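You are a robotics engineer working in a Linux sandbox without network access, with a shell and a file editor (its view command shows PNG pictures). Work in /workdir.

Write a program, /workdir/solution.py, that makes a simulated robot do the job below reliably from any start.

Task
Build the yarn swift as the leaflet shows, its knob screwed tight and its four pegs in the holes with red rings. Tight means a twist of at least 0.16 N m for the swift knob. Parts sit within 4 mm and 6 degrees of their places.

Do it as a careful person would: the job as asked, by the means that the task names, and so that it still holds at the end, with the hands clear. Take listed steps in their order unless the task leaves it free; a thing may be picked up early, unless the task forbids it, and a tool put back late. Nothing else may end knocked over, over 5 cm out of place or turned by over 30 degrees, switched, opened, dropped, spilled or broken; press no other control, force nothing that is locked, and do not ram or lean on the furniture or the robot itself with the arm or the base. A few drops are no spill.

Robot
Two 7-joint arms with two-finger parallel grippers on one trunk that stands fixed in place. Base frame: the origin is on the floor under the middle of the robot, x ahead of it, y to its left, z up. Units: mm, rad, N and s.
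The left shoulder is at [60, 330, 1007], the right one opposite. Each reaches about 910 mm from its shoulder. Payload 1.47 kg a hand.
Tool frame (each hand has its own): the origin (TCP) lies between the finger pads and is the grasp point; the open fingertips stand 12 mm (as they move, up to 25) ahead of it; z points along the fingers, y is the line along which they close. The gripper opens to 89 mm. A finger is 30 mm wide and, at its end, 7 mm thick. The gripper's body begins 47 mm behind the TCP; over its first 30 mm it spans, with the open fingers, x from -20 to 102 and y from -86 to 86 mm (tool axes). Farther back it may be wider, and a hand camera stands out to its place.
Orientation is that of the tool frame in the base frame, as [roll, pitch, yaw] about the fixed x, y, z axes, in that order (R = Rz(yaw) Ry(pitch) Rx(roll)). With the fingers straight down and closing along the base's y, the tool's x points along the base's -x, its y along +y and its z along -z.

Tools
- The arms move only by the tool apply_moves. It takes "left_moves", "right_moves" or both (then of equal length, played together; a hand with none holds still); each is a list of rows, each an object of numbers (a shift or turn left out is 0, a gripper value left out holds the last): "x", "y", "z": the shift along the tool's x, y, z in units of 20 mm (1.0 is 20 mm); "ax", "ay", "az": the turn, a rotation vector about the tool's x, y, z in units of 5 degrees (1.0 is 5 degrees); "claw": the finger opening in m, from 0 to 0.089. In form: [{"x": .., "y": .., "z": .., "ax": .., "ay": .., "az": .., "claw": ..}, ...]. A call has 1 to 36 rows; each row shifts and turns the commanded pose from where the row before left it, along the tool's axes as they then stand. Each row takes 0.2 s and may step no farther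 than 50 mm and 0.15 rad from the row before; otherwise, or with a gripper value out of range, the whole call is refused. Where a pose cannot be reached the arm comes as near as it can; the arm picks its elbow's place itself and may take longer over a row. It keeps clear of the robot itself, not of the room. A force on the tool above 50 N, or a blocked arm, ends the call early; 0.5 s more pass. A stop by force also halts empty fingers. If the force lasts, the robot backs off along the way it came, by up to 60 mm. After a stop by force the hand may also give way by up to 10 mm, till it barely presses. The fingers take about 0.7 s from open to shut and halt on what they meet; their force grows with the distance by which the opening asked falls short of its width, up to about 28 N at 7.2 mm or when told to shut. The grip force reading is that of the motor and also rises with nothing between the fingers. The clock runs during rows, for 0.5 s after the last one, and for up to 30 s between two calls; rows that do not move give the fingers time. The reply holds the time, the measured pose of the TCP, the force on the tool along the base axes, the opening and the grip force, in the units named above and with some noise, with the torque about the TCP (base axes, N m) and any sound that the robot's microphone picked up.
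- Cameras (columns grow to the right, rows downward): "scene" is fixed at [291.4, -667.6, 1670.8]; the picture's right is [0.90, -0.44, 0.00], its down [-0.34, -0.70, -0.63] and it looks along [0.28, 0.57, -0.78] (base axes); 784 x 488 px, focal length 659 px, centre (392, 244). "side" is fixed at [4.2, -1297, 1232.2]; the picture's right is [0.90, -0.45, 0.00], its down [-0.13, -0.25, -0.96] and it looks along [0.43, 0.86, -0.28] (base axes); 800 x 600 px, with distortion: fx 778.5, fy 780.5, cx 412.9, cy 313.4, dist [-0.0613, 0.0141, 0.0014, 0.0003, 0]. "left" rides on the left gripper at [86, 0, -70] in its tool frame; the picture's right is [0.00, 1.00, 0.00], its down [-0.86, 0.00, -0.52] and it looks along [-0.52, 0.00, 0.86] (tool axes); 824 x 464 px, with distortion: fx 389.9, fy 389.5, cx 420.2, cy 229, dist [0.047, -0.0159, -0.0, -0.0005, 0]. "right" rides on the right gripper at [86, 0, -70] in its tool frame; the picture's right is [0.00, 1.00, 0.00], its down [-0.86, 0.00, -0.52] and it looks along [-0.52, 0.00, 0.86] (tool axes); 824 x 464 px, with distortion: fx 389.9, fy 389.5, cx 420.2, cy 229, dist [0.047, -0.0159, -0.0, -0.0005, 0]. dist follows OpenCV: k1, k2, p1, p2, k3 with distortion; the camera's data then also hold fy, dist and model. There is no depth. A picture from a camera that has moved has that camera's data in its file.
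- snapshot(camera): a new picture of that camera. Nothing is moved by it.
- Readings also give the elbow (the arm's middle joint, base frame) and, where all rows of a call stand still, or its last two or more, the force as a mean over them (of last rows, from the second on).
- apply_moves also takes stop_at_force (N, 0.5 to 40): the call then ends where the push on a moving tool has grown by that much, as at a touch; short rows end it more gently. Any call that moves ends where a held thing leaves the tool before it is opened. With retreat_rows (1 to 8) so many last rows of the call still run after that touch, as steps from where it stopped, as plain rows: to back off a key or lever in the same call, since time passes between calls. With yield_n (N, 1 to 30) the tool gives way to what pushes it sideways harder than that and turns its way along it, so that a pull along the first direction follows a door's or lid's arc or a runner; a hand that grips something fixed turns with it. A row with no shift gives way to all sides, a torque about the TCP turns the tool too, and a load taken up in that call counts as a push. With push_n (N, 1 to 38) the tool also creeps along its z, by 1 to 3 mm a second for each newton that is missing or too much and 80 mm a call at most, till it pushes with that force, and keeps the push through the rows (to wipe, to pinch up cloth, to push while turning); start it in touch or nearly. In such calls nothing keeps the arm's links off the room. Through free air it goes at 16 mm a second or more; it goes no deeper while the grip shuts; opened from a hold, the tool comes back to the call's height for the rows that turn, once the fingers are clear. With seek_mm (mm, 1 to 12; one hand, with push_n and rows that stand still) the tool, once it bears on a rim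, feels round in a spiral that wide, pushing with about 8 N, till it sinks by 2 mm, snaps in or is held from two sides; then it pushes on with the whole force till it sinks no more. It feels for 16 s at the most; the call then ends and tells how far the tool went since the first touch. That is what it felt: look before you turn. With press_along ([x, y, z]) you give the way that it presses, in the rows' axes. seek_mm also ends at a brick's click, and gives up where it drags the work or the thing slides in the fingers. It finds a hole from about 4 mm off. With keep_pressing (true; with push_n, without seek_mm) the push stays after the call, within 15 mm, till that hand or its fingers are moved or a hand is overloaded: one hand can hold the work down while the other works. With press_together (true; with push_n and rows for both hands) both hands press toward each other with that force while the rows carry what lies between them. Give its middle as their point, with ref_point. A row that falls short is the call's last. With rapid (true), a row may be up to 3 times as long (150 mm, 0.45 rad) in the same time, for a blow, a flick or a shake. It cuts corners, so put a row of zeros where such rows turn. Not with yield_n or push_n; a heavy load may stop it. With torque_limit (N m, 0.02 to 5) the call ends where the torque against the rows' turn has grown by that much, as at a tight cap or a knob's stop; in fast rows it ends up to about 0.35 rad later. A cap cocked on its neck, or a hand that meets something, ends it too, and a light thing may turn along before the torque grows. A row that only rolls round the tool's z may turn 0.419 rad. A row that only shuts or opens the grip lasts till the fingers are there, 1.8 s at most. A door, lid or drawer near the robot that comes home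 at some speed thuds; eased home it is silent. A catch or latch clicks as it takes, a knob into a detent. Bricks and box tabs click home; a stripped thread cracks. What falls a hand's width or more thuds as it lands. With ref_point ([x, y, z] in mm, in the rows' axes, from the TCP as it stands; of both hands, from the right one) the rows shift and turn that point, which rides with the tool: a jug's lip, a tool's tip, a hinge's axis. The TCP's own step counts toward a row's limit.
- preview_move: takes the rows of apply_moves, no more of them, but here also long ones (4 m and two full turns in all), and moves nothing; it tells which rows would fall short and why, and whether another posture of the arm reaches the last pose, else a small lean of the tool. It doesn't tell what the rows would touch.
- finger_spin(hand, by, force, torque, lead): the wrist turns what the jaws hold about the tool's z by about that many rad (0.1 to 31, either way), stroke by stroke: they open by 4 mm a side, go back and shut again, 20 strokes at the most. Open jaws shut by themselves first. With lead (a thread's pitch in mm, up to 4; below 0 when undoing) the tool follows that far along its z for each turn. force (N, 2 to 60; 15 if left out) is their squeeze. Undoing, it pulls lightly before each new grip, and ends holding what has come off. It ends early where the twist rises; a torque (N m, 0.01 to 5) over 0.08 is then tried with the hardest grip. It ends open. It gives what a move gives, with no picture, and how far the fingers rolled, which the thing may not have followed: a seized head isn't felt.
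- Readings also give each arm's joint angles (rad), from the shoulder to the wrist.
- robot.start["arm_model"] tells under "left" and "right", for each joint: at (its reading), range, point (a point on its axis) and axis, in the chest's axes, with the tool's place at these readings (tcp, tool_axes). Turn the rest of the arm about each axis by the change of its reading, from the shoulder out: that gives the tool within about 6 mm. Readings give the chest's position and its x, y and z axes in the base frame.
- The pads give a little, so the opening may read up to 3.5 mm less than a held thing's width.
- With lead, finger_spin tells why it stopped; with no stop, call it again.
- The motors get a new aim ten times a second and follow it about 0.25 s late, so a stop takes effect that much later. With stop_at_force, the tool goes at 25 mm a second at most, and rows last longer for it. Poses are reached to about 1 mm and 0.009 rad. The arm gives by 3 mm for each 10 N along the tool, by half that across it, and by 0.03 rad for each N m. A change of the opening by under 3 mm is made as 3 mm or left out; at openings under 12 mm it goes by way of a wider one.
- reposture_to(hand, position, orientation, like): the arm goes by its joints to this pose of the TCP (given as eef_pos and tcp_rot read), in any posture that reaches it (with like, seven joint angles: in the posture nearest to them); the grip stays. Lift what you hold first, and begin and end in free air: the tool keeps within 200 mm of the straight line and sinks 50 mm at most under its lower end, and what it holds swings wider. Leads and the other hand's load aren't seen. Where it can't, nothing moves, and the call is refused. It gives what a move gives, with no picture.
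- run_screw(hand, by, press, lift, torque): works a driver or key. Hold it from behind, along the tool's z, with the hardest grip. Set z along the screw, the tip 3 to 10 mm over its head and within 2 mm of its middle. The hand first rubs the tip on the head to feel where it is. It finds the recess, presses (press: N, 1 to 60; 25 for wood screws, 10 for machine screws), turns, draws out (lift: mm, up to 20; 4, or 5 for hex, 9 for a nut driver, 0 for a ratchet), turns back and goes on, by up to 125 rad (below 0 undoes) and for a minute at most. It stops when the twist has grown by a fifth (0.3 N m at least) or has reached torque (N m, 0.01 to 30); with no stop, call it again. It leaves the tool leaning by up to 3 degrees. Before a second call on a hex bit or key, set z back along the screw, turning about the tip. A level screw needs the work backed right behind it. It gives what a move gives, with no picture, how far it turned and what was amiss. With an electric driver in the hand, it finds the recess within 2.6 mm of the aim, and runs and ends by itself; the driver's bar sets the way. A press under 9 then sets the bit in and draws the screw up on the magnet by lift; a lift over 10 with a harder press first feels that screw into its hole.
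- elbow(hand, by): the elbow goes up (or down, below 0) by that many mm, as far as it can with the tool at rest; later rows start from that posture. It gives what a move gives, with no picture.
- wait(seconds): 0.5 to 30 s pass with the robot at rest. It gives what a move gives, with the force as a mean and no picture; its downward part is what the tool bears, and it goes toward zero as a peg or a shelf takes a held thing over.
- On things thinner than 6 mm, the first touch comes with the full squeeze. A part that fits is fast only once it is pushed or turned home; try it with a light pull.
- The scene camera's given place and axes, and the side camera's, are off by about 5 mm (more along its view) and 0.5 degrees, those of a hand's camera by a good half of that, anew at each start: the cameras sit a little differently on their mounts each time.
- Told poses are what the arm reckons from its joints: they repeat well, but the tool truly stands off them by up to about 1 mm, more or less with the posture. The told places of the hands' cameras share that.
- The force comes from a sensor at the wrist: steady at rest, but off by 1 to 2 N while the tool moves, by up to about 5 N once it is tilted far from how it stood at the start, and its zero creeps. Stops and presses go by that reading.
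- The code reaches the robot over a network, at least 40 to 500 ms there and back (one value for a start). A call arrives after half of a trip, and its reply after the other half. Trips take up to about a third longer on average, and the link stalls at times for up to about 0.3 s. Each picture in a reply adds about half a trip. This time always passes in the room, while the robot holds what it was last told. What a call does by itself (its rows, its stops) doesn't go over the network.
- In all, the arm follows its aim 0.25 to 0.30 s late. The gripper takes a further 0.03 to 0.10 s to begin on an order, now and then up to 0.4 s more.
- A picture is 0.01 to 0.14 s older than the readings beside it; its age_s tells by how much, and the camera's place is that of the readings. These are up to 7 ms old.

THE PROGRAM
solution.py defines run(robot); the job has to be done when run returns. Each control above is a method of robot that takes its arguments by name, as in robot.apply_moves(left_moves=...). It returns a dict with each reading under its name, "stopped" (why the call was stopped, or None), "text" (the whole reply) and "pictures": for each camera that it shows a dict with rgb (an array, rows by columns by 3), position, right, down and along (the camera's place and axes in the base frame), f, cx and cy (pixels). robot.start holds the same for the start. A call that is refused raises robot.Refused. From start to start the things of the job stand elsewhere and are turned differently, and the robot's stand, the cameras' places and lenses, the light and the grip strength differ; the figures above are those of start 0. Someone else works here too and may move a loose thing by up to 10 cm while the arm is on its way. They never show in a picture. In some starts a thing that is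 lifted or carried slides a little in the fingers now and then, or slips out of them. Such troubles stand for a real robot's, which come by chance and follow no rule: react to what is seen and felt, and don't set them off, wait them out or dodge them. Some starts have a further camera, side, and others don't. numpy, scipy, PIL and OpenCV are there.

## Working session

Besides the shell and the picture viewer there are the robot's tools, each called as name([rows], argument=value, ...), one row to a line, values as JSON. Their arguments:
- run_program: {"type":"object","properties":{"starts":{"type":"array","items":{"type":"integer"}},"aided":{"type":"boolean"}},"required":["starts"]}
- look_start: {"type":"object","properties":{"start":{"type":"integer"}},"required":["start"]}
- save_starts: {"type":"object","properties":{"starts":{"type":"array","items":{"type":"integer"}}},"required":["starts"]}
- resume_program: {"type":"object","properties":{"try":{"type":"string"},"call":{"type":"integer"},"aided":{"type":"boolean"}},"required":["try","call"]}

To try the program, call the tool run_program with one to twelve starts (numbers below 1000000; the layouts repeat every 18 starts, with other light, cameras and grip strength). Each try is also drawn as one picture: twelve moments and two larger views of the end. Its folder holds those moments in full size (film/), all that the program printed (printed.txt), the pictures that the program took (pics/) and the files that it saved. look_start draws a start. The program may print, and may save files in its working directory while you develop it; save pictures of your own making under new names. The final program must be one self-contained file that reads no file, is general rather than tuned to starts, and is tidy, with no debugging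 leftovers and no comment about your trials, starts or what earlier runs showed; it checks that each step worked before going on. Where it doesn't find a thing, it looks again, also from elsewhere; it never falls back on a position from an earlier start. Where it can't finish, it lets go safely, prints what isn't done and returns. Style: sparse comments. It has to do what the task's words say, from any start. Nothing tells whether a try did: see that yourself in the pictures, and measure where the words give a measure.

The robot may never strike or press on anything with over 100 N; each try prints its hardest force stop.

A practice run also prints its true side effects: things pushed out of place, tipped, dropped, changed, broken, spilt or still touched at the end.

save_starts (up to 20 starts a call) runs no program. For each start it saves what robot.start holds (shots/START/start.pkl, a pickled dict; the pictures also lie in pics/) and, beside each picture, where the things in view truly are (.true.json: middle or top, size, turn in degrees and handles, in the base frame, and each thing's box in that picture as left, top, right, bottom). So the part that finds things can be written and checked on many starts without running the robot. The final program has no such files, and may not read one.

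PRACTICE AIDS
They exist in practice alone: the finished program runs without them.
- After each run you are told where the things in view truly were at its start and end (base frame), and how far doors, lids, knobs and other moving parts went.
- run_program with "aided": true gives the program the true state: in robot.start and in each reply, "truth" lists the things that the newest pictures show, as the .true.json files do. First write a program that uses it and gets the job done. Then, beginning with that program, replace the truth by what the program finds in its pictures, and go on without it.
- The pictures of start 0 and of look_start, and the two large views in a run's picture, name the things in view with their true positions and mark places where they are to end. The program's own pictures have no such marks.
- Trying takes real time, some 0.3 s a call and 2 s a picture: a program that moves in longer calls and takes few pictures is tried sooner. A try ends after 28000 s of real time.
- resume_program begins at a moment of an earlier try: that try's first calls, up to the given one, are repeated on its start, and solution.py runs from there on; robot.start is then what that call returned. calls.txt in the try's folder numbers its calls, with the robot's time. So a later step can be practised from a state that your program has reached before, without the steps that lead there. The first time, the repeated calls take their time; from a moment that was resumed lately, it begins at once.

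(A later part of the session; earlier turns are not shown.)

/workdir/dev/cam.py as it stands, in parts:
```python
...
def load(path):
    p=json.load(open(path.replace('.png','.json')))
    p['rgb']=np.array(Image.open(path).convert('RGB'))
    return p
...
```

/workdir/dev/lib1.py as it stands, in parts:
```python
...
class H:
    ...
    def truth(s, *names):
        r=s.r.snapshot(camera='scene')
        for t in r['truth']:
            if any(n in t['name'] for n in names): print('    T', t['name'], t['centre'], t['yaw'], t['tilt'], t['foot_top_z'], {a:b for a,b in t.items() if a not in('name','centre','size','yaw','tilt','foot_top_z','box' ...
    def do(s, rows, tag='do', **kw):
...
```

View /workdir/v/a.png

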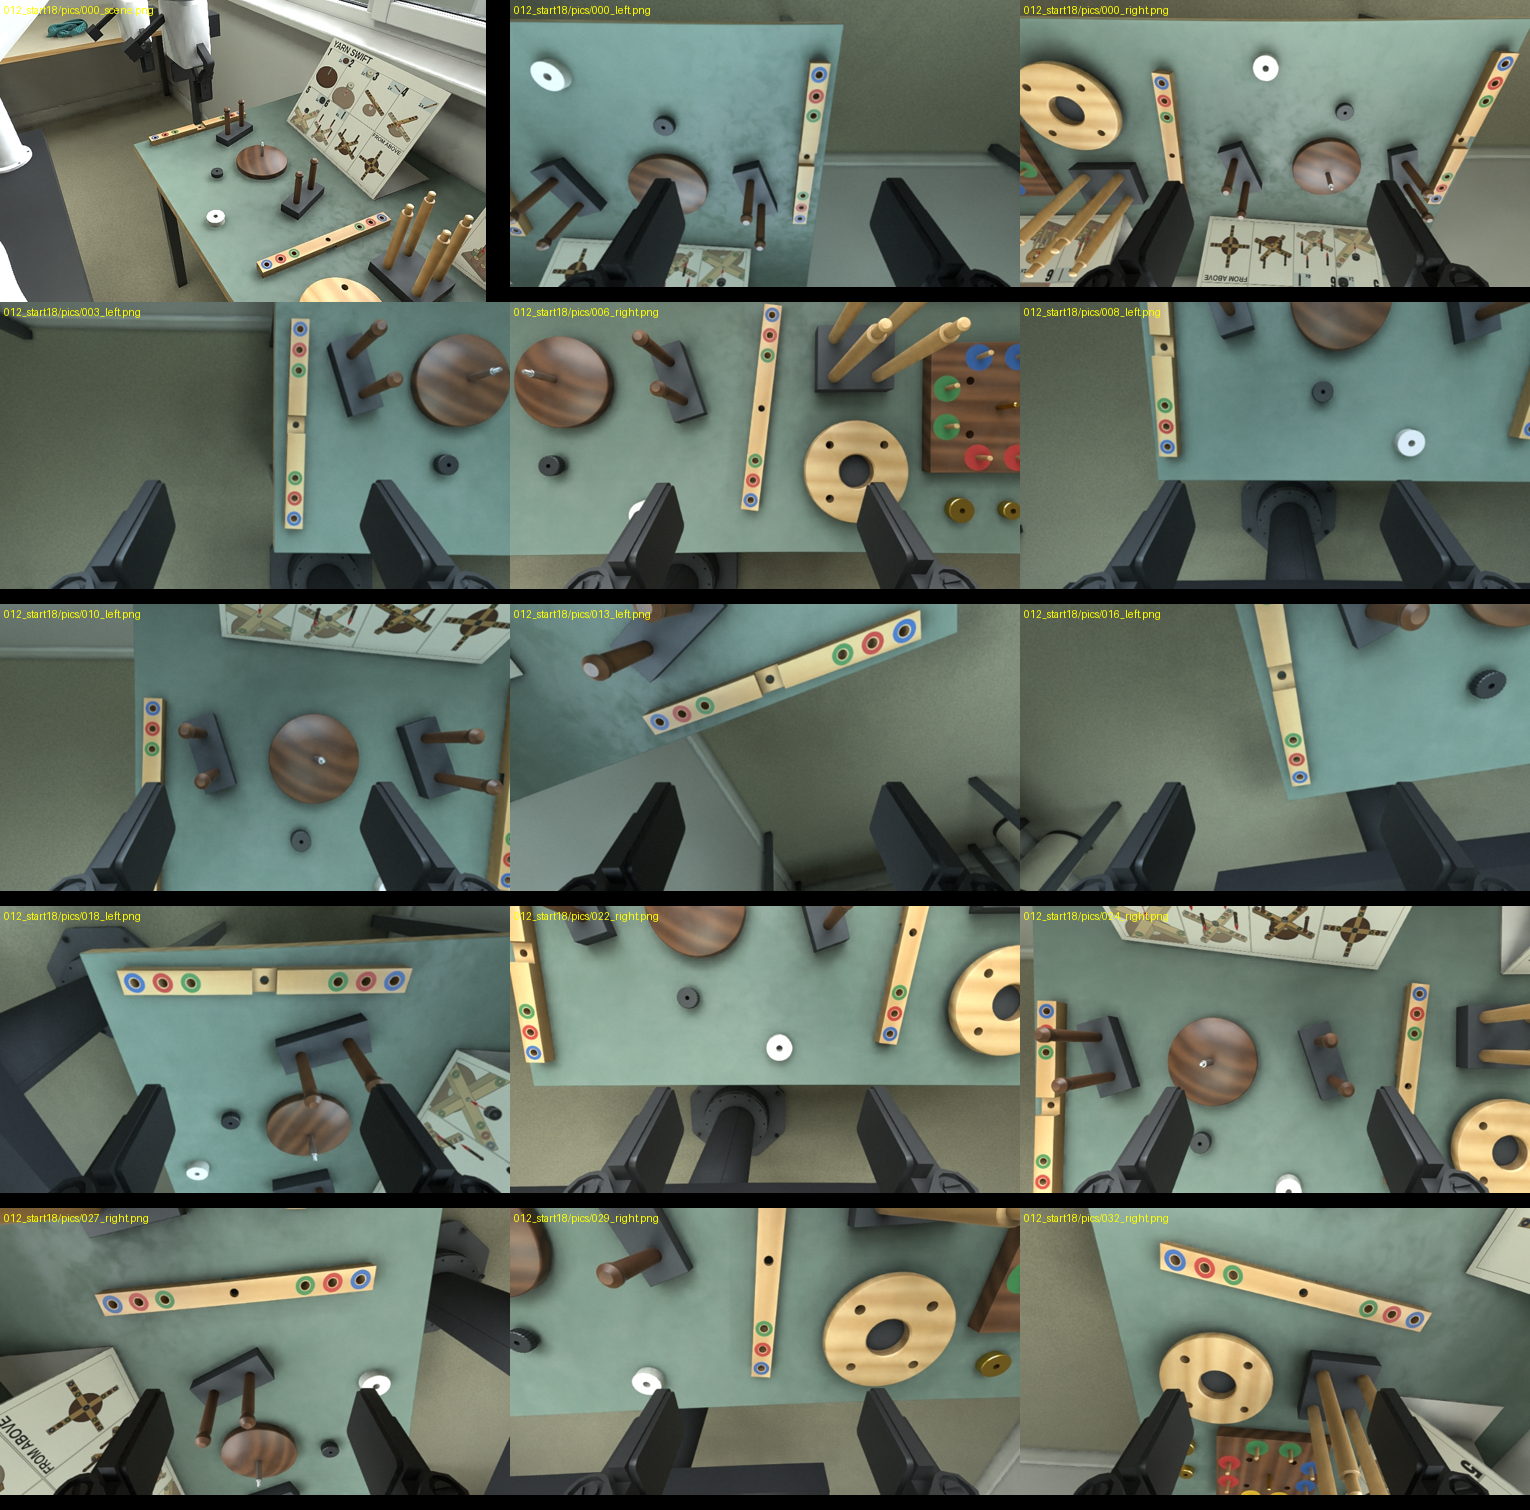

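run_program(starts=[27,28,29,30,31,32,33,34,35], aided=true)

```text
start 27: the program ran to its end; ended at 48 s after 26 calls; force stops 0; side effects: none; picture: runs/013_start27/film.png
truly, at the start (base frame, mm): swift base middle [602.0, -63.0, 758.0], turned 156.0 degrees; bearing ring middle [528.0, 134.0, 728.0], turned 11.0 degrees; lower swift arm middle [589.0, 212.0, 730.0], turned 0.0 degrees; upper swift arm middle [577.0, -332.0, 730.0], turned 15.0 degrees; swift peg middle [620.0, 113.0, 783.0], turned -111.0 degrees; swift peg middle [680.0, 90.0, 783.0], turned -111.0 degrees; swift peg middle [582.0, -218.0, 783.0], turned -91.0 degrees; swift peg middle [646.0, -219.0, 783.0], turned -91.0 degrees; swift knob middle [456.0, -94.0, 729.0], turned 76.0 degrees; peg block middle [614.0, -219.0, 732.0], turned -91.0 degrees; braiding stand leg middle [630.0, -471.0, 821.0], turned -90.0 degrees; braiding stand leg middle [690.0, -471.0, 821.0], turned -90.0 degrees; braiding stand top middle [480.0, -505.0, 743.0], turned -90.0 degrees; rest block middle [480.0, -505.0, 727.0], turned -90.0 degrees; braiding stand leg middle [630.0, -539.0, 821.0], turned -90.0 degrees; peg block middle [650.0, 102.0, 732.0], turned -111.0 degrees
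truly, at the end (base frame, mm): swift base middle [602.0, -63.0, 758.0], turned 156.0 degrees; bearing ring middle [528.0, 134.0, 728.0], turned 11.0 degrees; lower swift arm middle [589.0, 212.0, 730.0], turned 0.0 degrees; upper swift arm middle [577.0, -332.0, 730.0], turned 15.0 degrees; swift peg middle [620.0, 113.0, 783.0], turned -111.0 degrees; swift peg middle [680.0, 90.0, 783.0], turned -111.0 degrees; swift peg middle [582.0, -218.0, 783.0], turned -91.0 degrees; swift peg middle [646.0, -219.0, 783.0], turned -91.0 degrees; swift knob middle [456.0, -94.0, 729.0], turned 76.0 degrees; braiding stand top middle [480.0, -505.0, 743.0], turned -90.0 degrees; braiding stand leg middle [630.0, -471.0, 821.0], turned -90.0 degrees; braiding stand leg middle [630.0, -539.0, 821.0], turned -90.0 degrees; rest block middle [480.0, -505.0, 727.0], turned -90.0 degrees; braiding stand leg middle [690.0, -471.0, 821.0], turned -90.0 degrees; braiding stand leg middle [690.0, -539.0, 821.0], turned -90.0 degrees; large counterweight middle [415.0, -680.0, 726.0], turned -90.0 degrees

start 28: the program ran to its end; ended at 51 s after 26 calls; force stops 0; side effects: none; picture: runs/013_start28/film.png
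truly, at the start (base frame, mm): swift base middle [674.0, -105.0, 758.0], turned 133.0 degrees; bearing ring middle [494.0, -62.0, 728.0], turned 142.0 degrees; lower swift arm middle [597.0, 143.0, 730.0], turned -3.0 degrees; upper swift arm middle [619.0, -400.0, 730.0], turned -9.0 degrees; swift peg middle [533.0, 53.0, 783.0], turned -74.0 degrees; swift peg middle [595.0, 70.0, 783.0], turned -74.0 degrees; swift peg middle [605.0, -281.0, 783.0], turned -84.0 degrees; swift peg middle [668.0, -274.0, 783.0], turned -84.0 degrees; swift knob middle [487.0, -202.0, 729.0], turned 165.0 degrees; peg block middle [564.0, 62.0, 732.0], turned -74.0 degrees; peg block middle [637.0, -278.0, 732.0], turned -84.0 degrees; braiding stand leg middle [680.0, -521.0, 821.0], turned -90.0 degrees; braiding stand top middle [530.0, -555.0, 743.0], turned -90.0 degrees; rest block middle [530.0, -555.0, 727.0], turned -90.0 degrees; braiding stand leg middle [740.0, -521.0, 821.0], turned -90.0 degrees; braiding stand leg middle [680.0, -589.0, 821.0], turned -90.0 degrees
truly, at the end (base frame, mm): swift base middle [674.0, -105.0, 758.0], turned 133.0 degrees; bearing ring middle [494.0, -62.0, 728.0], turned 142.0 degrees; lower swift arm middle [597.0, 143.0, 730.0], turned -3.0 degrees; upper swift arm middle [619.0, -400.0, 730.0], turned -9.0 degrees; swift peg middle [533.0, 53.0, 783.0], turned -74.0 degrees; swift peg middle [595.0, 70.0, 783.0], turned -74.0 degrees; swift peg middle [605.0, -281.0, 783.0], turned -84.0 degrees; swift peg middle [668.0, -274.0, 783.0], turned -84.0 degrees; swift knob middle [487.0, -202.0, 729.0], turned 165.0 degrees; braiding stand top middle [530.0, -555.0, 743.0], turned -90.0 degrees; rest block middle [530.0, -555.0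, 727.0], turned -90.0 degrees; braiding stand leg middle [680.0, -521.0, 821.0], turned -90.0 degrees; braiding stand leg middle [680.0, -589.0, 821.0], turned -90.0 degrees; large counterweight middle [465.0, -730.0, 726.0], turned -90.0 degrees; braiding stand leg middle [740.0, -521.0, 821.0], turned -90.0 degrees; braiding stand leg middle [740.0, -589.0, 821.0], turned -90.0 degrees

start 29: the program ran to its end; ended at 52 s after 26 calls; force stops 0; side effects: none; picture: runs/013_start29/film.png
truly, at the start (base frame, mm): swift base middle [548.0, -60.0, 758.0], turned -87.0 degrees; bearing ring middle [583.0, 198.0, 728.0], turned -33.0 degrees; lower swift arm middle [661.0, 18.0, 730.0], turned 89.0 degrees; upper swift arm middle [554.0, -301.0, 730.0], turned -169.0 degrees; swift peg middle [470.0, 90.0, 783.0], turned -74.0 degrees; swift peg middle [532.0, 108.0, 783.0], turned -74.0 degrees; swift peg middle [547.0, -205.0, 783.0], turned -91.0 degrees; swift peg middle [611.0, -206.0, 783.0], turned -91.0 degrees; swift knob middle [389.0, 59.0, 729.0], turned 27.0 degrees; braiding stand leg middle [630.0, -471.0, 821.0], turned -90.0 degrees; peg block middle [501.0, 99.0, 732.0], turned -74.0 degrees; braiding stand leg middle [690.0, -471.0, 821.0], turned -90.0 degrees; peg block middle [579.0, -205.0, 732.0], turned -91.0 degrees; braiding stand leg middle [630.0, -539.0, 821.0], turned -90.0 degrees; braiding stand leg middle [690.0, -539.0, 821.0], turned -90.0 degrees; braiding stand top middle [480.0, -505.0, 743.0], turned -90.0 degrees
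truly, at the end (base frame, mm): swift base middle [548.0, -60.0, 758.0], turned -87.0 degrees; bearing ring middle [583.0, 198.0, 728.0], turned -33.0 degrees; lower swift arm middle [661.0, 18.0, 730.0], turned 89.0 degrees; upper swift arm middle [554.0, -301.0, 730.0], turned -169.0 degrees; swift peg middle [470.0, 90.0, 783.0], turned -74.0 degrees; swift peg middle [532.0, 108.0, 783.0], turned -74.0 degrees; swift peg middle [547.0, -205.0, 783.0], turned -91.0 degrees; swift peg middle [611.0, -206.0, 783.0], turned -91.0 degrees; swift knob middle [389.0, 59.0, 729.0], turned 27.0 degrees; braiding stand top middle [480.0, -505.0, 743.0], turned -90.0 degrees; braiding stand leg middle [630.0, -471.0, 821.0], turned -90.0 degrees; braiding stand leg middle [630.0, -539.0, 821.0], turned -90.0 degrees; rest block middle [480.0, -505.0, 727.0], turned -90.0 degrees; braiding stand leg middle [690.0, -471.0, 821.0], turned -90.0 degrees; large counterweight middle [415.0, -680.0, 726.0], turned -90.0 degrees; leg block middle [660.0, -505.0, 733.0], turned -90.0 degrees

start 30: the program ran to its end; ended at 49 s after 26 calls; force stops 0; side effects: none; picture: runs/013_start30/film.png
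truly, at the start (base frame, mm): swift base middle [569.0, -80.0, 758.0], turned -75.0 degrees; bearing ring middle [401.0, -205.0, 728.0], turned -160.0 degrees; lower swift arm middle [535.0, 157.0, 730.0], turned -3.0 degrees; upper swift arm middle [577.0, -334.0, 730.0], turned 175.0 degrees; swift peg middle [617.0, 65.0, 783.0], turned -100.0 degrees; swift peg middle [680.0, 54.0, 783.0], turned -100.0 degrees; swift peg middle [522.0, -229.0, 783.0], turned -103.0 degrees; swift peg middle [584.0, -243.0, 783.0], turned -103.0 degrees; swift knob middle [430.0, 68.0, 729.0], turned 34.0 degrees; peg block middle [553.0, -236.0, 732.0], turned -103.0 degrees; peg block middle [648.0, 59.0, 732.0], turned -100.0 degrees; braiding stand leg middle [630.0, -521.0, 821.0], turned -90.0 degrees; braiding stand leg middle [690.0, -521.0, 821.0], turned -90.0 degrees; braiding stand top middle [480.0, -555.0, 743.0], turned -90.0 degrees; braiding stand leg middle [630.0, -589.0, 821.0], turned -90.0 degrees; rest block middle [480.0, -555.0, 727.0], turned -90.0 degrees
truly, at the end (base frame, mm): swift base middle [569.0, -80.0, 758.0], turned -75.0 degrees; bearing ring middle [401.0, -205.0, 728.0], turned -160.0 degrees; lower swift arm middle [535.0, 157.0, 730.0], turned -3.0 degrees; upper swift arm middle [577.0, -334.0, 730.0], turned 175.0 degrees; swift peg middle [617.0, 65.0, 783.0], turned -100.0 degrees; swift peg middle [680.0, 54.0, 783.0], turned -100.0 degrees; swift peg middle [522.0, -229.0, 783.0], turned -103.0 degrees; swift peg middle [584.0, -243.0, 783.0], turned -103.0 degrees; swift knob middle [430.0, 68.0, 729.0], turned 34.0 degrees; braiding stand top middle [480.0, -555.0, 743.0], turned -90.0 degrees; braiding stand leg middle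 [630.0, -521.0, 821.0], turned -90.0 degrees; rest block middle [480.0, -555.0, 727.0], turned -90.0 degrees; braiding stand leg middle [630.0, -589.0, 821.0], turned -90.0 degrees; braiding stand leg middle [690.0, -589.0, 821.0], turned -90.0 degrees; large counterweight middle [415.0, -730.0, 726.0], turned -90.0 degrees; leg block middle [660.0, -555.0, 733.0], turned -90.0 degrees

start 31: the program ran to its end; ended at 52 s after 26 calls; force stops 0; side effects: none; picture: runs/013_start31/film.png
truly, at the start (base frame, mm): swift base middle [570.0, 32.0, 758.0], turned -74.0 degrees; bearing ring middle [706.0, 91.0, 728.0], turned -126.0 degrees; lower swift arm middle [603.0, 293.0, 730.0], turned 0.0 degrees; upper swift arm middle [562.0, -235.0, 730.0], turned -179.0 degrees; swift peg middle [567.0, 221.0, 783.0], turned -113.0 degrees; swift peg middle [626.0, 197.0, 783.0], turned -113.0 degrees; swift peg middle [638.0, -111.0, 783.0], turned -92.0 degrees; swift peg middle [702.0, -113.0, 783.0], turned -92.0 degrees; swift knob middle [559.0, -107.0, 729.0], turned -2.0 degrees; peg block middle [596.0, 209.0, 732.0], turned -113.0 degrees; peg block middle [670.0, -112.0, 732.0], turned -92.0 degrees; braiding stand leg middle [680.0, -371.0, 821.0], turned -90.0 degrees; braiding stand top middle [530.0, -405.0, 743.0], turned -90.0 degrees; rest block middle [530.0, -405.0, 727.0], turned -90.0 degrees; braiding stand leg middle [740.0, -371.0, 821.0], turned -90.0 degrees; braiding stand leg middle [680.0, -439.0, 821.0], turned -90.0 degrees
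truly, at the end (base frame, mm): swift base middle [570.0, 32.0, 758.0], turned -74.0 degrees; bearing ring middle [706.0, 91.0, 728.0], turned -126.0 degrees; lower swift arm middle [603.0, 293.0, 730.0], turned 0.0 degrees; upper swift arm middle [562.0, -235.0, 730.0], turned -179.0 degrees; swift peg middle [567.0, 221.0, 783.0], turned -113.0 degrees; swift peg middle [626.0, 197.0, 783.0], turned -113.0 degrees; swift peg middle [638.0, -111.0, 783.0], turned -92.0 degrees; swift peg middle [702.0, -113.0, 783.0], turned -92.0 degrees; swift knob middle [559.0, -107.0, 729.0], turned -2.0 degrees; braiding stand top middle [530.0, -405.0, 743.0], turned -90.0 degrees; large counterweight middle [465.0, -580.0, 726.0], turned -90.0 degrees; rest block middle [530.0, -405.0, 727.0], turned -90.0 degrees; braiding stand leg middle [680.0, -439.0, 821.0], turned -90.0 degrees; braiding stand leg middle [680.0, -371.0, 821.0], turned -90.0 degrees; braiding stand leg middle [740.0, -439.0, 821.0], turned -90.0 degrees; braiding stand base middle [630.0, -625.0, 747.0], turned -90.0 degrees

start 32: the program ran to its end; ended at 54 s after 26 calls; force stops 0; side effects: none; picture: runs/013_start32/film.png
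truly, at the start (base frame, mm): swift base middle [616.0, -87.0, 758.0], turned 70.0 degrees; bearing ring middle [487.0, -279.0, 728.0], turned -13.0 degrees; lower swift arm middle [633.0, 162.0, 730.0], turned -6.0 degrees; upper swift arm middle [592.0, -362.0, 730.0], turned -171.0 degrees; swift peg middle [660.0, 65.0, 783.0], turned -93.0 degrees; swift peg middle [724.0, 62.0, 783.0], turned -93.0 degrees; swift peg middle [616.0, -257.0, 783.0], turned -90.0 degrees; swift peg middle [680.0, -257.0, 783.0], turned -90.0 degrees; swift knob middle [473.0, -75.0, 729.0], turned -140.0 degrees; peg block middle [648.0, -257.0, 732.0], turned -90.0 degrees; braiding stand leg middle [680.0, -521.0, 821.0], turned -90.0 degrees; braiding stand top middle [530.0, -555.0, 743.0], turned -90.0 degrees; braiding stand leg middle [740.0, -521.0, 821.0], turned -90.0 degrees; rest block middle [530.0, -555.0, 727.0], turned -90.0 degrees; braiding stand leg middle [680.0, -589.0, 821.0], turned -90.0 degrees; peg block middle [692.0, 63.0, 732.0], turned -93.0 degrees
truly, at the end (base frame, mm): swift base middle [616.0, -87.0, 758.0], turned 70.0 degrees; bearing ring middle [487.0, -279.0, 728.0], turned -13.0 degrees; lower swift arm middle [633.0, 162.0, 730.0], turned -6.0 degrees; upper swift arm middle [592.0, -362.0, 730.0], turned -171.0 degrees; swift peg middle [660.0, 65.0, 783.0], turned -93.0 degrees; swift peg middle [724.0, 62.0, 783.0], turned -93.0 degrees; swift peg middle [616.0, -257.0, 783.0], turned -90.0 degrees; swift peg middle [680.0, -257.0, 783.0], turned -90.0 degrees; swift knob middle [473.0, -75.0, 729.0], turned -140.0 degrees; braiding stand top middle [530.0, -555.0, 743.0], turned -90.0 degrees; rest block middle [530.0,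 -555.0, 727.0], turned -90.0 degrees; braiding stand leg middle [680.0, -521.0, 821.0], turned -90.0 degrees; braiding stand leg middle [680.0, -589.0, 821.0], turned -90.0 degrees; braiding stand leg middle [740.0, -521.0, 821.0], turned -90.0 degrees; large counterweight middle [465.0, -730.0, 726.0], turned -90.0 degrees; leg block middle [710.0, -555.0, 733.0], turned -90.0 degrees

start 33: the program ran to its end; ended at 51 s after 26 calls; force stops 0; side effects: none; picture: runs/013_start33/film.png
truly, at the start (base frame, mm): swift base middle [554.0, -72.0, 758.0], turned 10.0 degrees; bearing ring middle [437.0, -267.0, 728.0], turned 168.0 degrees; lower swift arm middle [561.0, 207.0, 730.0], turned -4.0 degrees; upper swift arm middle [569.0, -357.0, 730.0], turned -169.0 degrees; swift peg middle [631.0, 93.0, 783.0], turned -80.0 degrees; swift peg middle [694.0, 104.0, 783.0], turned -80.0 degrees; swift peg middle [536.0, -241.0, 783.0], turned -76.0 degrees; swift peg middle [599.0, -226.0, 783.0], turned -76.0 degrees; swift knob middle [401.0, 17.0, 729.0], turned 53.0 degrees; peg block middle [568.0, -233.0, 732.0], turned -76.0 degrees; braiding stand leg middle [630.0, -471.0, 821.0], turned -90.0 degrees; braiding stand leg middle [690.0, -471.0, 821.0], turned -90.0 degrees; leaflet middle [856.0, -181.0, 853.0], turned -91.0 degrees; peg block middle [663.0, 99.0, 732.0], turned -80.0 degrees; braiding stand top middle [480.0, -505.0, 743.0], turned -90.0 degrees; braiding stand leg middle [630.0, -539.0, 821.0], turned -90.0 degrees
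truly, at the end (base frame, mm): swift base middle [554.0, -72.0, 758.0], turned 10.0 degrees; bearing ring middle [437.0, -267.0, 728.0], turned 168.0 degrees; lower swift arm middle [561.0, 207.0, 730.0], turned -4.0 degrees; upper swift arm middle [569.0, -357.0, 730.0], turned -169.0 degrees; swift peg middle [631.0, 93.0, 783.0], turned -80.0 degrees; swift peg middle [694.0, 104.0, 783.0], turned -80.0 degrees; swift peg middle [536.0, -241.0, 783.0], turned -76.0 degrees; swift peg middle [599.0, -226.0, 783.0], turned -76.0 degrees; swift knob middle [401.0, 17.0, 729.0], turned 53.0 degrees; braiding stand top middle [480.0, -505.0, 743.0], turned -90.0 degrees; braiding stand leg middle [630.0, -471.0, 821.0], turned -90.0 degrees; braiding stand leg middle [630.0, -539.0, 821.0], turned -90.0 degrees; rest block middle [480.0, -505.0, 727.0], turned -90.0 degrees; braiding stand leg middle [690.0, -471.0, 821.0], turned -90.0 degrees; braiding stand leg middle [690.0, -539.0, 821.0], turned -90.0 degrees; large counterweight middle [415.0, -680.0, 726.0], turned -90.0 degrees

start 34: the program ran to its end; ended at 54 s after 26 calls; force stops 0; side effects: none; picture: runs/013_start34/film.png
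truly, at the start (base frame, mm): swift base middle [683.0, -1.0, 758.0], turned -80.0 degrees; bearing ring middle [524.0, 52.0, 728.0], turned -162.0 degrees; lower swift arm middle [648.0, 243.0, 730.0], turned 1.0 degrees; upper swift arm middle [646.0, -290.0, 730.0], turned 2.0 degrees; swift peg middle [584.0, 169.0, 783.0], turned -113.0 degrees; swift peg middle [643.0, 144.0, 783.0], turned -113.0 degrees; swift peg middle [680.0, -174.0, 783.0], turned -93.0 degrees; swift peg middle [743.0, -178.0, 783.0], turned -93.0 degrees; swift knob middle [503.0, -154.0, 729.0], turned -45.0 degrees; peg block middle [613.0, 156.0, 732.0], turned -113.0 degrees; peg block middle [712.0, -176.0, 732.0], turned -93.0 degrees; braiding stand top middle [580.0, -455.0, 743.0], turned -90.0 degrees
truly, at the end (base frame, mm): swift base middle [683.0, -1.0, 758.0], turned -80.0 degrees; bearing ring middle [524.0, 52.0, 728.0], turned -162.0 degrees; lower swift arm middle [648.0, 243.0, 730.0], turned 1.0 degrees; upper swift arm middle [646.0, -290.0, 730.0], turned 2.0 degrees; swift peg middle [584.0, 169.0, 783.0], turned -113.0 degrees; swift peg middle [643.0, 144.0, 783.0], turned -113.0 degrees; swift peg middle [680.0, -174.0, 783.0], turned -93.0 degrees; swift peg middle [743.0, -178.0, 783.0], turned -93.0 degrees; swift knob middle [503.0, -154.0, 729.0], turned -45.0 degrees; braiding stand top middle [580.0, -455.0, 743.0], turned -90.0 degrees; rest block middle [580.0, -455.0, 727.0], turned -90.0 degrees; large counterweight middle [515.0, -630.0, 726.0], turned -90.0 degrees; braiding stand leg middle [730.0, -489.0, 821.0], turned -90.0 degrees; braiding stand leg middle [730.0, -421.0, 821.0], turned -90.0 degrees; braiding stand leg middle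 [790.0, -489.0, 821.0], turned -90.0 degrees; braiding stand leg middle [790.0, -421.0, 821.0], turned -90.0 degrees

start 35: the program ran to its end; ended at 62 s after 26 calls; force stops 0; side effects: none; picture: runs/013_start35/film.png
truly, at the start (base frame, mm): swift base middle [419.0, -134.0, 758.0], turned 79.0 degrees; bearing ring middle [519.0, 1.0, 728.0], turned 80.0 degrees; lower swift arm middle [544.0, 148.0, 730.0], turned 6.0 degrees; upper swift arm middle [541.0, -334.0, 730.0], turned -3.0 degrees; swift peg middle [610.0, 62.0, 783.0], turned -94.0 degrees; swift peg middle [674.0, 57.0, 783.0], turned -94.0 degrees; swift peg middle [620.0, -271.0, 783.0], turned -86.0 degrees; swift peg middle [684.0, -266.0, 783.0], turned -86.0 degrees; swift knob middle [640.0, -431.0, 729.0], turned -120.0 degrees; braiding stand leg middle [630.0, -521.0, 821.0], turned -90.0 degrees; braiding stand leg middle [690.0, -521.0, 821.0], turned -90.0 degrees; braiding stand leg middle [630.0, -589.0, 821.0], turned -90.0 degrees; peg block middle [652.0, -268.0, 732.0], turned -86.0 degrees; braiding stand leg middle [690.0, -589.0, 821.0], turned -90.0 degrees; braiding stand top middle [480.0, -555.0, 743.0], turned -90.0 degrees; rest block middle [480.0, -555.0, 727.0], turned -90.0 degrees
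truly, at the end (base frame, mm): swift base middle [419.0, -134.0, 758.0], turned 79.0 degrees; bearing ring middle [519.0, 1.0, 728.0], turned 80.0 degrees; lower swift arm middle [544.0, 148.0, 730.0], turned 6.0 degrees; upper swift arm middle [541.0, -334.0, 730.0], turned -3.0 degrees; swift peg middle [610.0, 62.0, 783.0], turned -94.0 degrees; swift peg middle [674.0, 57.0, 783.0], turned -94.0 degrees; swift peg middle [620.0, -271.0, 783.0], turned -86.0 degrees; swift peg middle [684.0, -266.0, 783.0], turned -86.0 degrees; swift knob middle [640.0, -431.0, 729.0], turned -120.0 degrees; braiding stand top middle [480.0, -555.0, 743.0], turned -90.0 degrees; braiding stand leg middle [630.0, -521.0, 821.0], turned -90.0 degrees; rest block middle [480.0, -555.0, 727.0], turned -90.0 degrees; braiding stand leg middle [630.0, -589.0, 821.0], turned -90.0 degrees; braiding stand leg middle [690.0, -521.0, 821.0], turned -90.0 degrees; braiding stand leg middle [690.0, -589.0, 821.0], turned -90.0 degrees; large counterweight middle [415.0, -730.0, 726.0], turned -90.0 degrees
```

```bash
cd /workdir && cat > dev/data.py <<'EOF'
import pickle, numpy as np
def log(s):
    return pickle.load(open(f'/workdir/runs/{"012" if s<27 else "013"}_start{s}/log.pkl','rb'))
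def truth(L):
    T={}
    for l in L:
        for t in l['r'].get('truth',[]):
            T[(t['name'],tuple(np.round(np.array(t['centre'])/5)))]=t
    return list(T.values())
EOF
cat > dev/plot_layouts.py <<'EOF'
import sys; sys.path.insert(0,'dev')
from data import *; import cv2
ims=[]
for s in range(18,36):
    T=truth(log(s)); im=np.full((330,480,3),255,np.uint8); k=0.45
    def P(x,y): return (int((400-y)*k),int((1020-x)*k))
    for t in sorted(T,key=lambda t:t['foot_top_z'][1]):
        c=t['centre']; a=np.radians(t['yaw']); sx,sy=t['size'][:2]
        col={'swift base':(120,60,20),'bearing ring':(0,160,255),'swift knob':(0,0,0),'swift peg':(255,0,0),'lower swift arm':(200,160,0),'upper swift arm':(0,160,0),'leaflet':(200,0,200)}.get(t['name'],(150,150,150))
        if sx==sy: cv2.circle(im,P(*c[:2]),int(sx/2*k),col,-1 if sx<50 else 1)
        else:
            u=np.array([np.cos(a),np.sin(a)]);v=np.array([-u[1],u[0]])
            cv2.polylines(im,[np.array([P(*(c[:2]+u*i*sx/2+v*j*sy/2)) for i,j in((1,1),(1,-1),(-1,-1),(-1,1))])],True,col,1)
        if t['name']=='swift base':
            cv2.circle(im,P(*c[:2]),int(166*k),(200,200,255),1); cv2.circle(im,P(*c[:2]),int(116*k),(255,200,200),1)
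    for sg in(1,-1): cv2.circle(im,P(60,330*sg),int(720*k),(200,230,200),1)
    cv2.putText(im,str(s-18),(5,20),0,0.7,(0,0,0),2); cv2.rectangle(im,(0,0),(479,329),(0,0,0),1)
    ims.append(im)
W=np.vstack([np.hstack(ims[i:i+3]) for i in range(0,18,3)])
cv2.imwrite('v/a.png',W[...,::-1])
names=set(t['name'] for s in range(18,36) for t in truth(log(s))); print(names)
for s in range(18,36): print(s-18,[(t['centre'],t['size'],t['yaw'],t['tilt']) for t in truth(log(s)) if 'leaf' in t['name']])
EOF
python3 dev/plot_layouts.py
```

```text
{'braiding stand leg', 'bearing ring', 'peg block', 'leg block', 'lower swift arm', 'rest block', 'leaflet', 'swift knob', 'swift peg', 'upper swift arm', 'swift base', 'braiding stand top'}
0 [([942.0, -115.0, 853.0], [420.0, 193.0, 265.0], -97.0, 0)]
1 [([795.0, -96.0, 853.0], [420.0, 193.0, 265.0], -89.0, 0)]
2 [([861.0, 25.0, 853.0], [420.0, 193.0, 265.0], -93.0, 0)]
3 [([875.0, -19.0, 853.0], [420.0, 193.0, 265.0], -98.0, 0)]
4 [([918.0, -42.0, 853.0], [420.0, 193.0, 265.0], -96.0, 0)]
5 [([866.0, -22.0, 853.0], [420.0, 193.0, 265.0], -92.0, 0)]
6 [([799.0, -159.0, 853.0], [420.0, 193.0, 265.0], -82.0, 0)]
7 [([855.0, -58.0, 853.0], [420.0, 193.0, 265.0], -86.0, 0)]
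8 [([842.0, -137.0, 853.0], [420.0, 193.0, 265.0], -91.0, 0)]
9 [([884.0, -124.0, 853.0], [420.0, 193.0, 265.0], -92.0, 0)]
10 [([958.0, -100.0, 853.0], [420.0, 193.0, 265.0], -86.0, 0)]
11 [([876.0, -99.0, 853.0], [420.0, 193.0, 265.0], -92.0, 0)]
12 [([864.0, -55.0, 853.0], [420.0, 193.0, 265.0], -92.0, 0)]
13 [([944.0, -45.0, 853.0], [420.0, 193.0, 265.0], -94.0, 0)]
14 [([904.0, -195.0, 853.0], [420.0, 193.0, 265.0], -95.0, 0)]
15 [([856.0, -181.0, 853.0], [420.0, 193.0, 265.0], -91.0, 0)]
16 [([994.0, -56.0, 853.0], [420.0, 193.0, 265.0], -97.0, 0)]
17 [([873.0, -149.0, 853.0], [420.0, 193.0, 265.0], -81.0, 0)]
```

View /workdir/v/a.png

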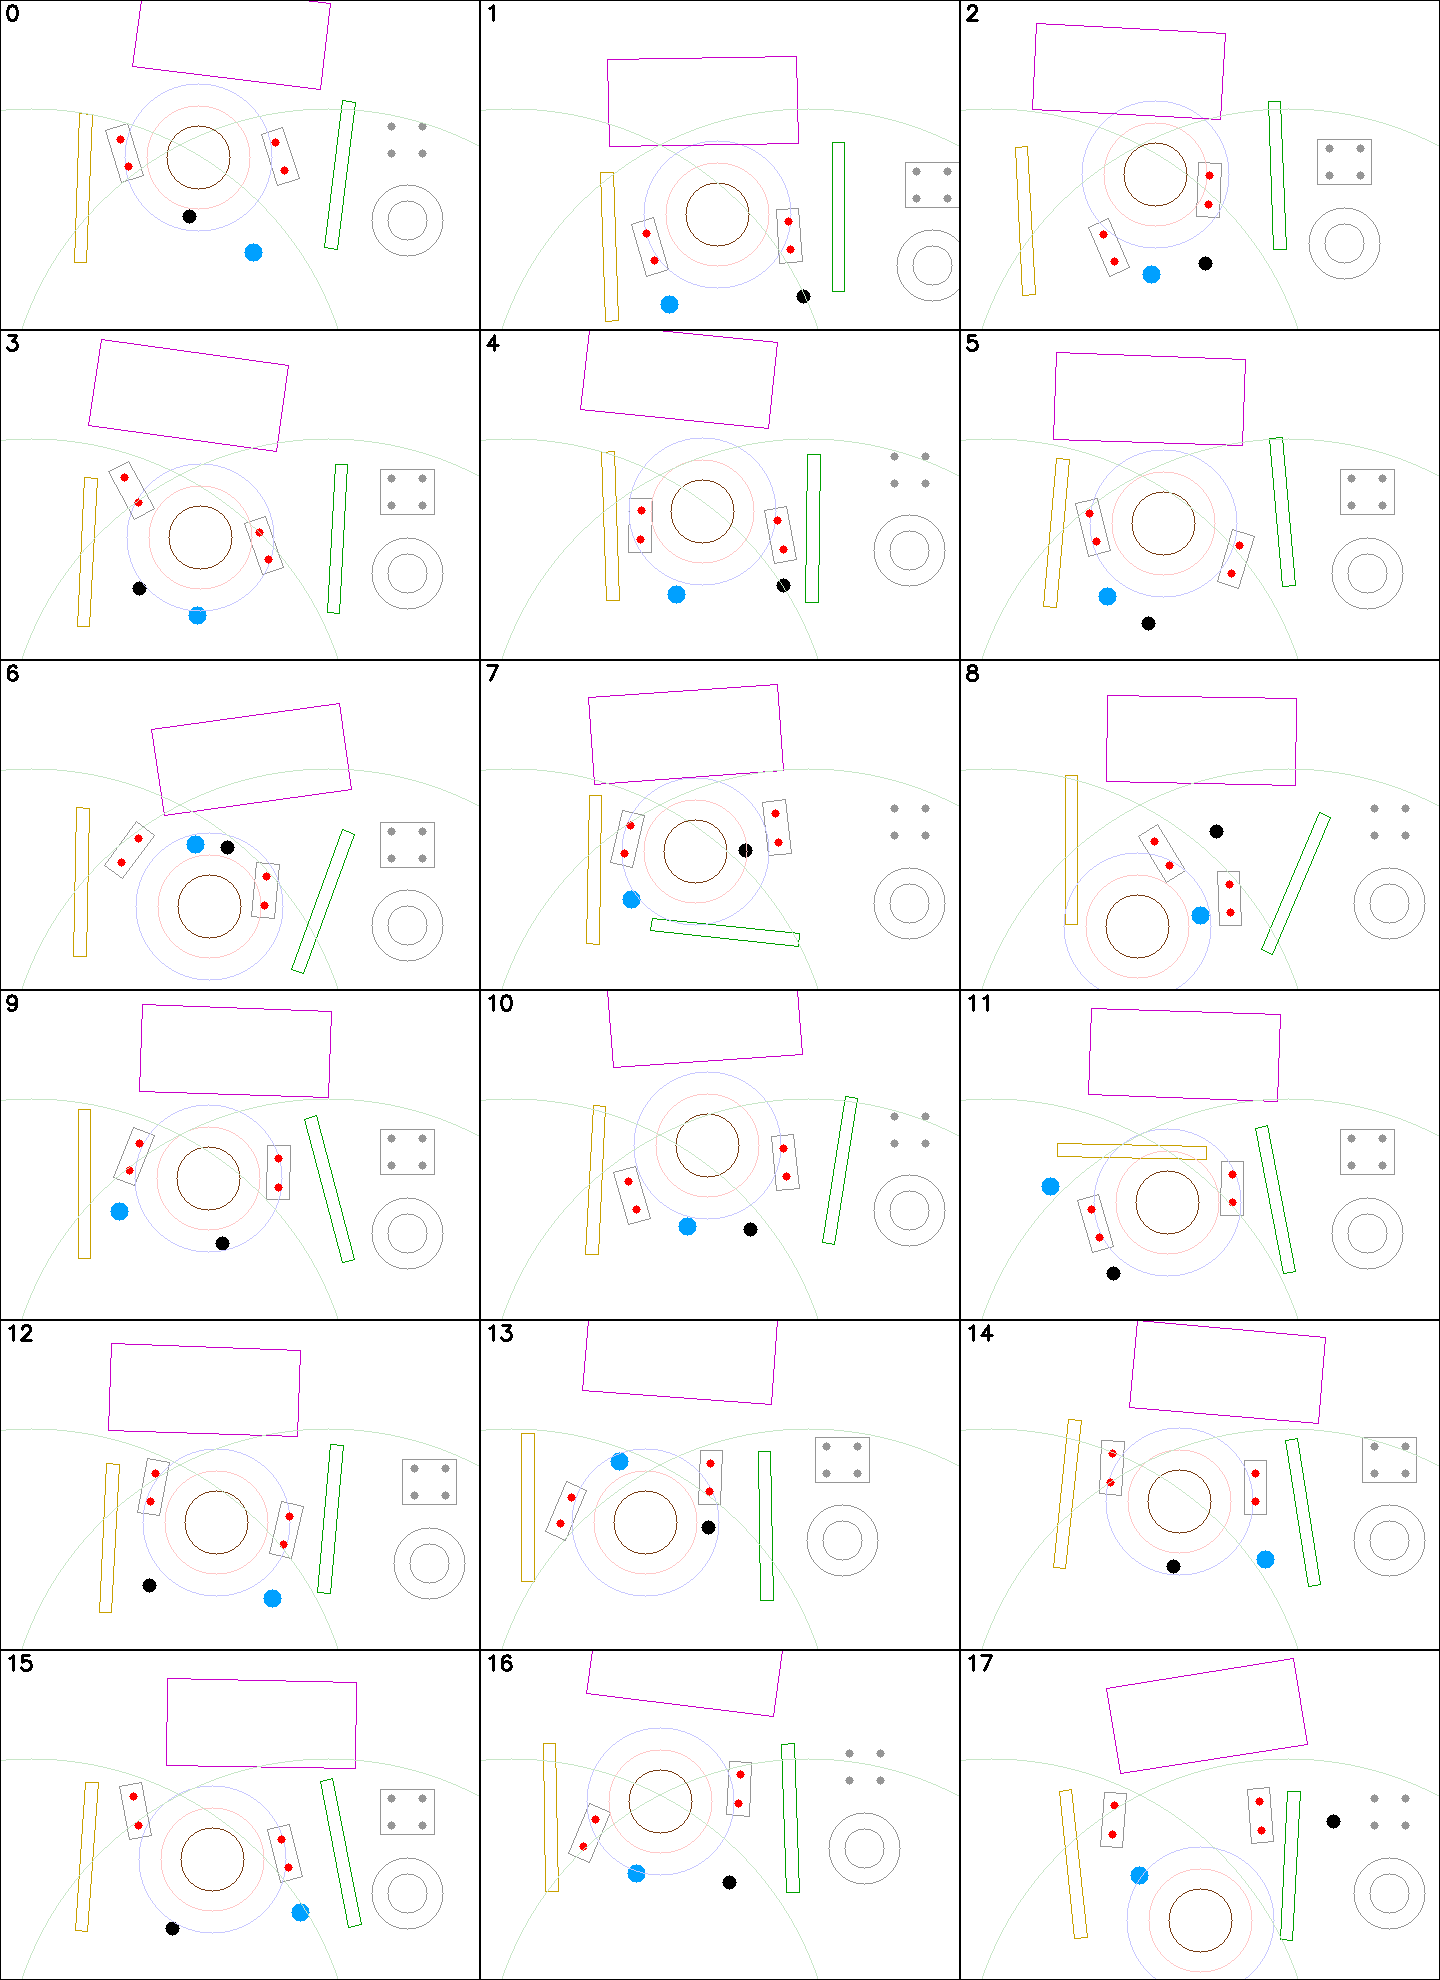

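```bash
cd /workdir && cat > dev/m1.py <<'EOF'
import sys; sys.path.insert(0,'dev')
from data import *; import cv2
ims=[]
for s in range(18,36):
    L=log(s)
    l=[l for l in L if l['tag']=='far'][s%2]
    ims.append(cv2.resize(l['pic']['rgb'],(494,278),interpolation=cv2.INTER_AREA))
cv2.imwrite('v/a.png',np.vstack([np.hstack(ims[i:i+3]) for i in range(0,18,3)])[...,::-1])
EOF
python3 dev/m1.py
```

```text
(no output)
```

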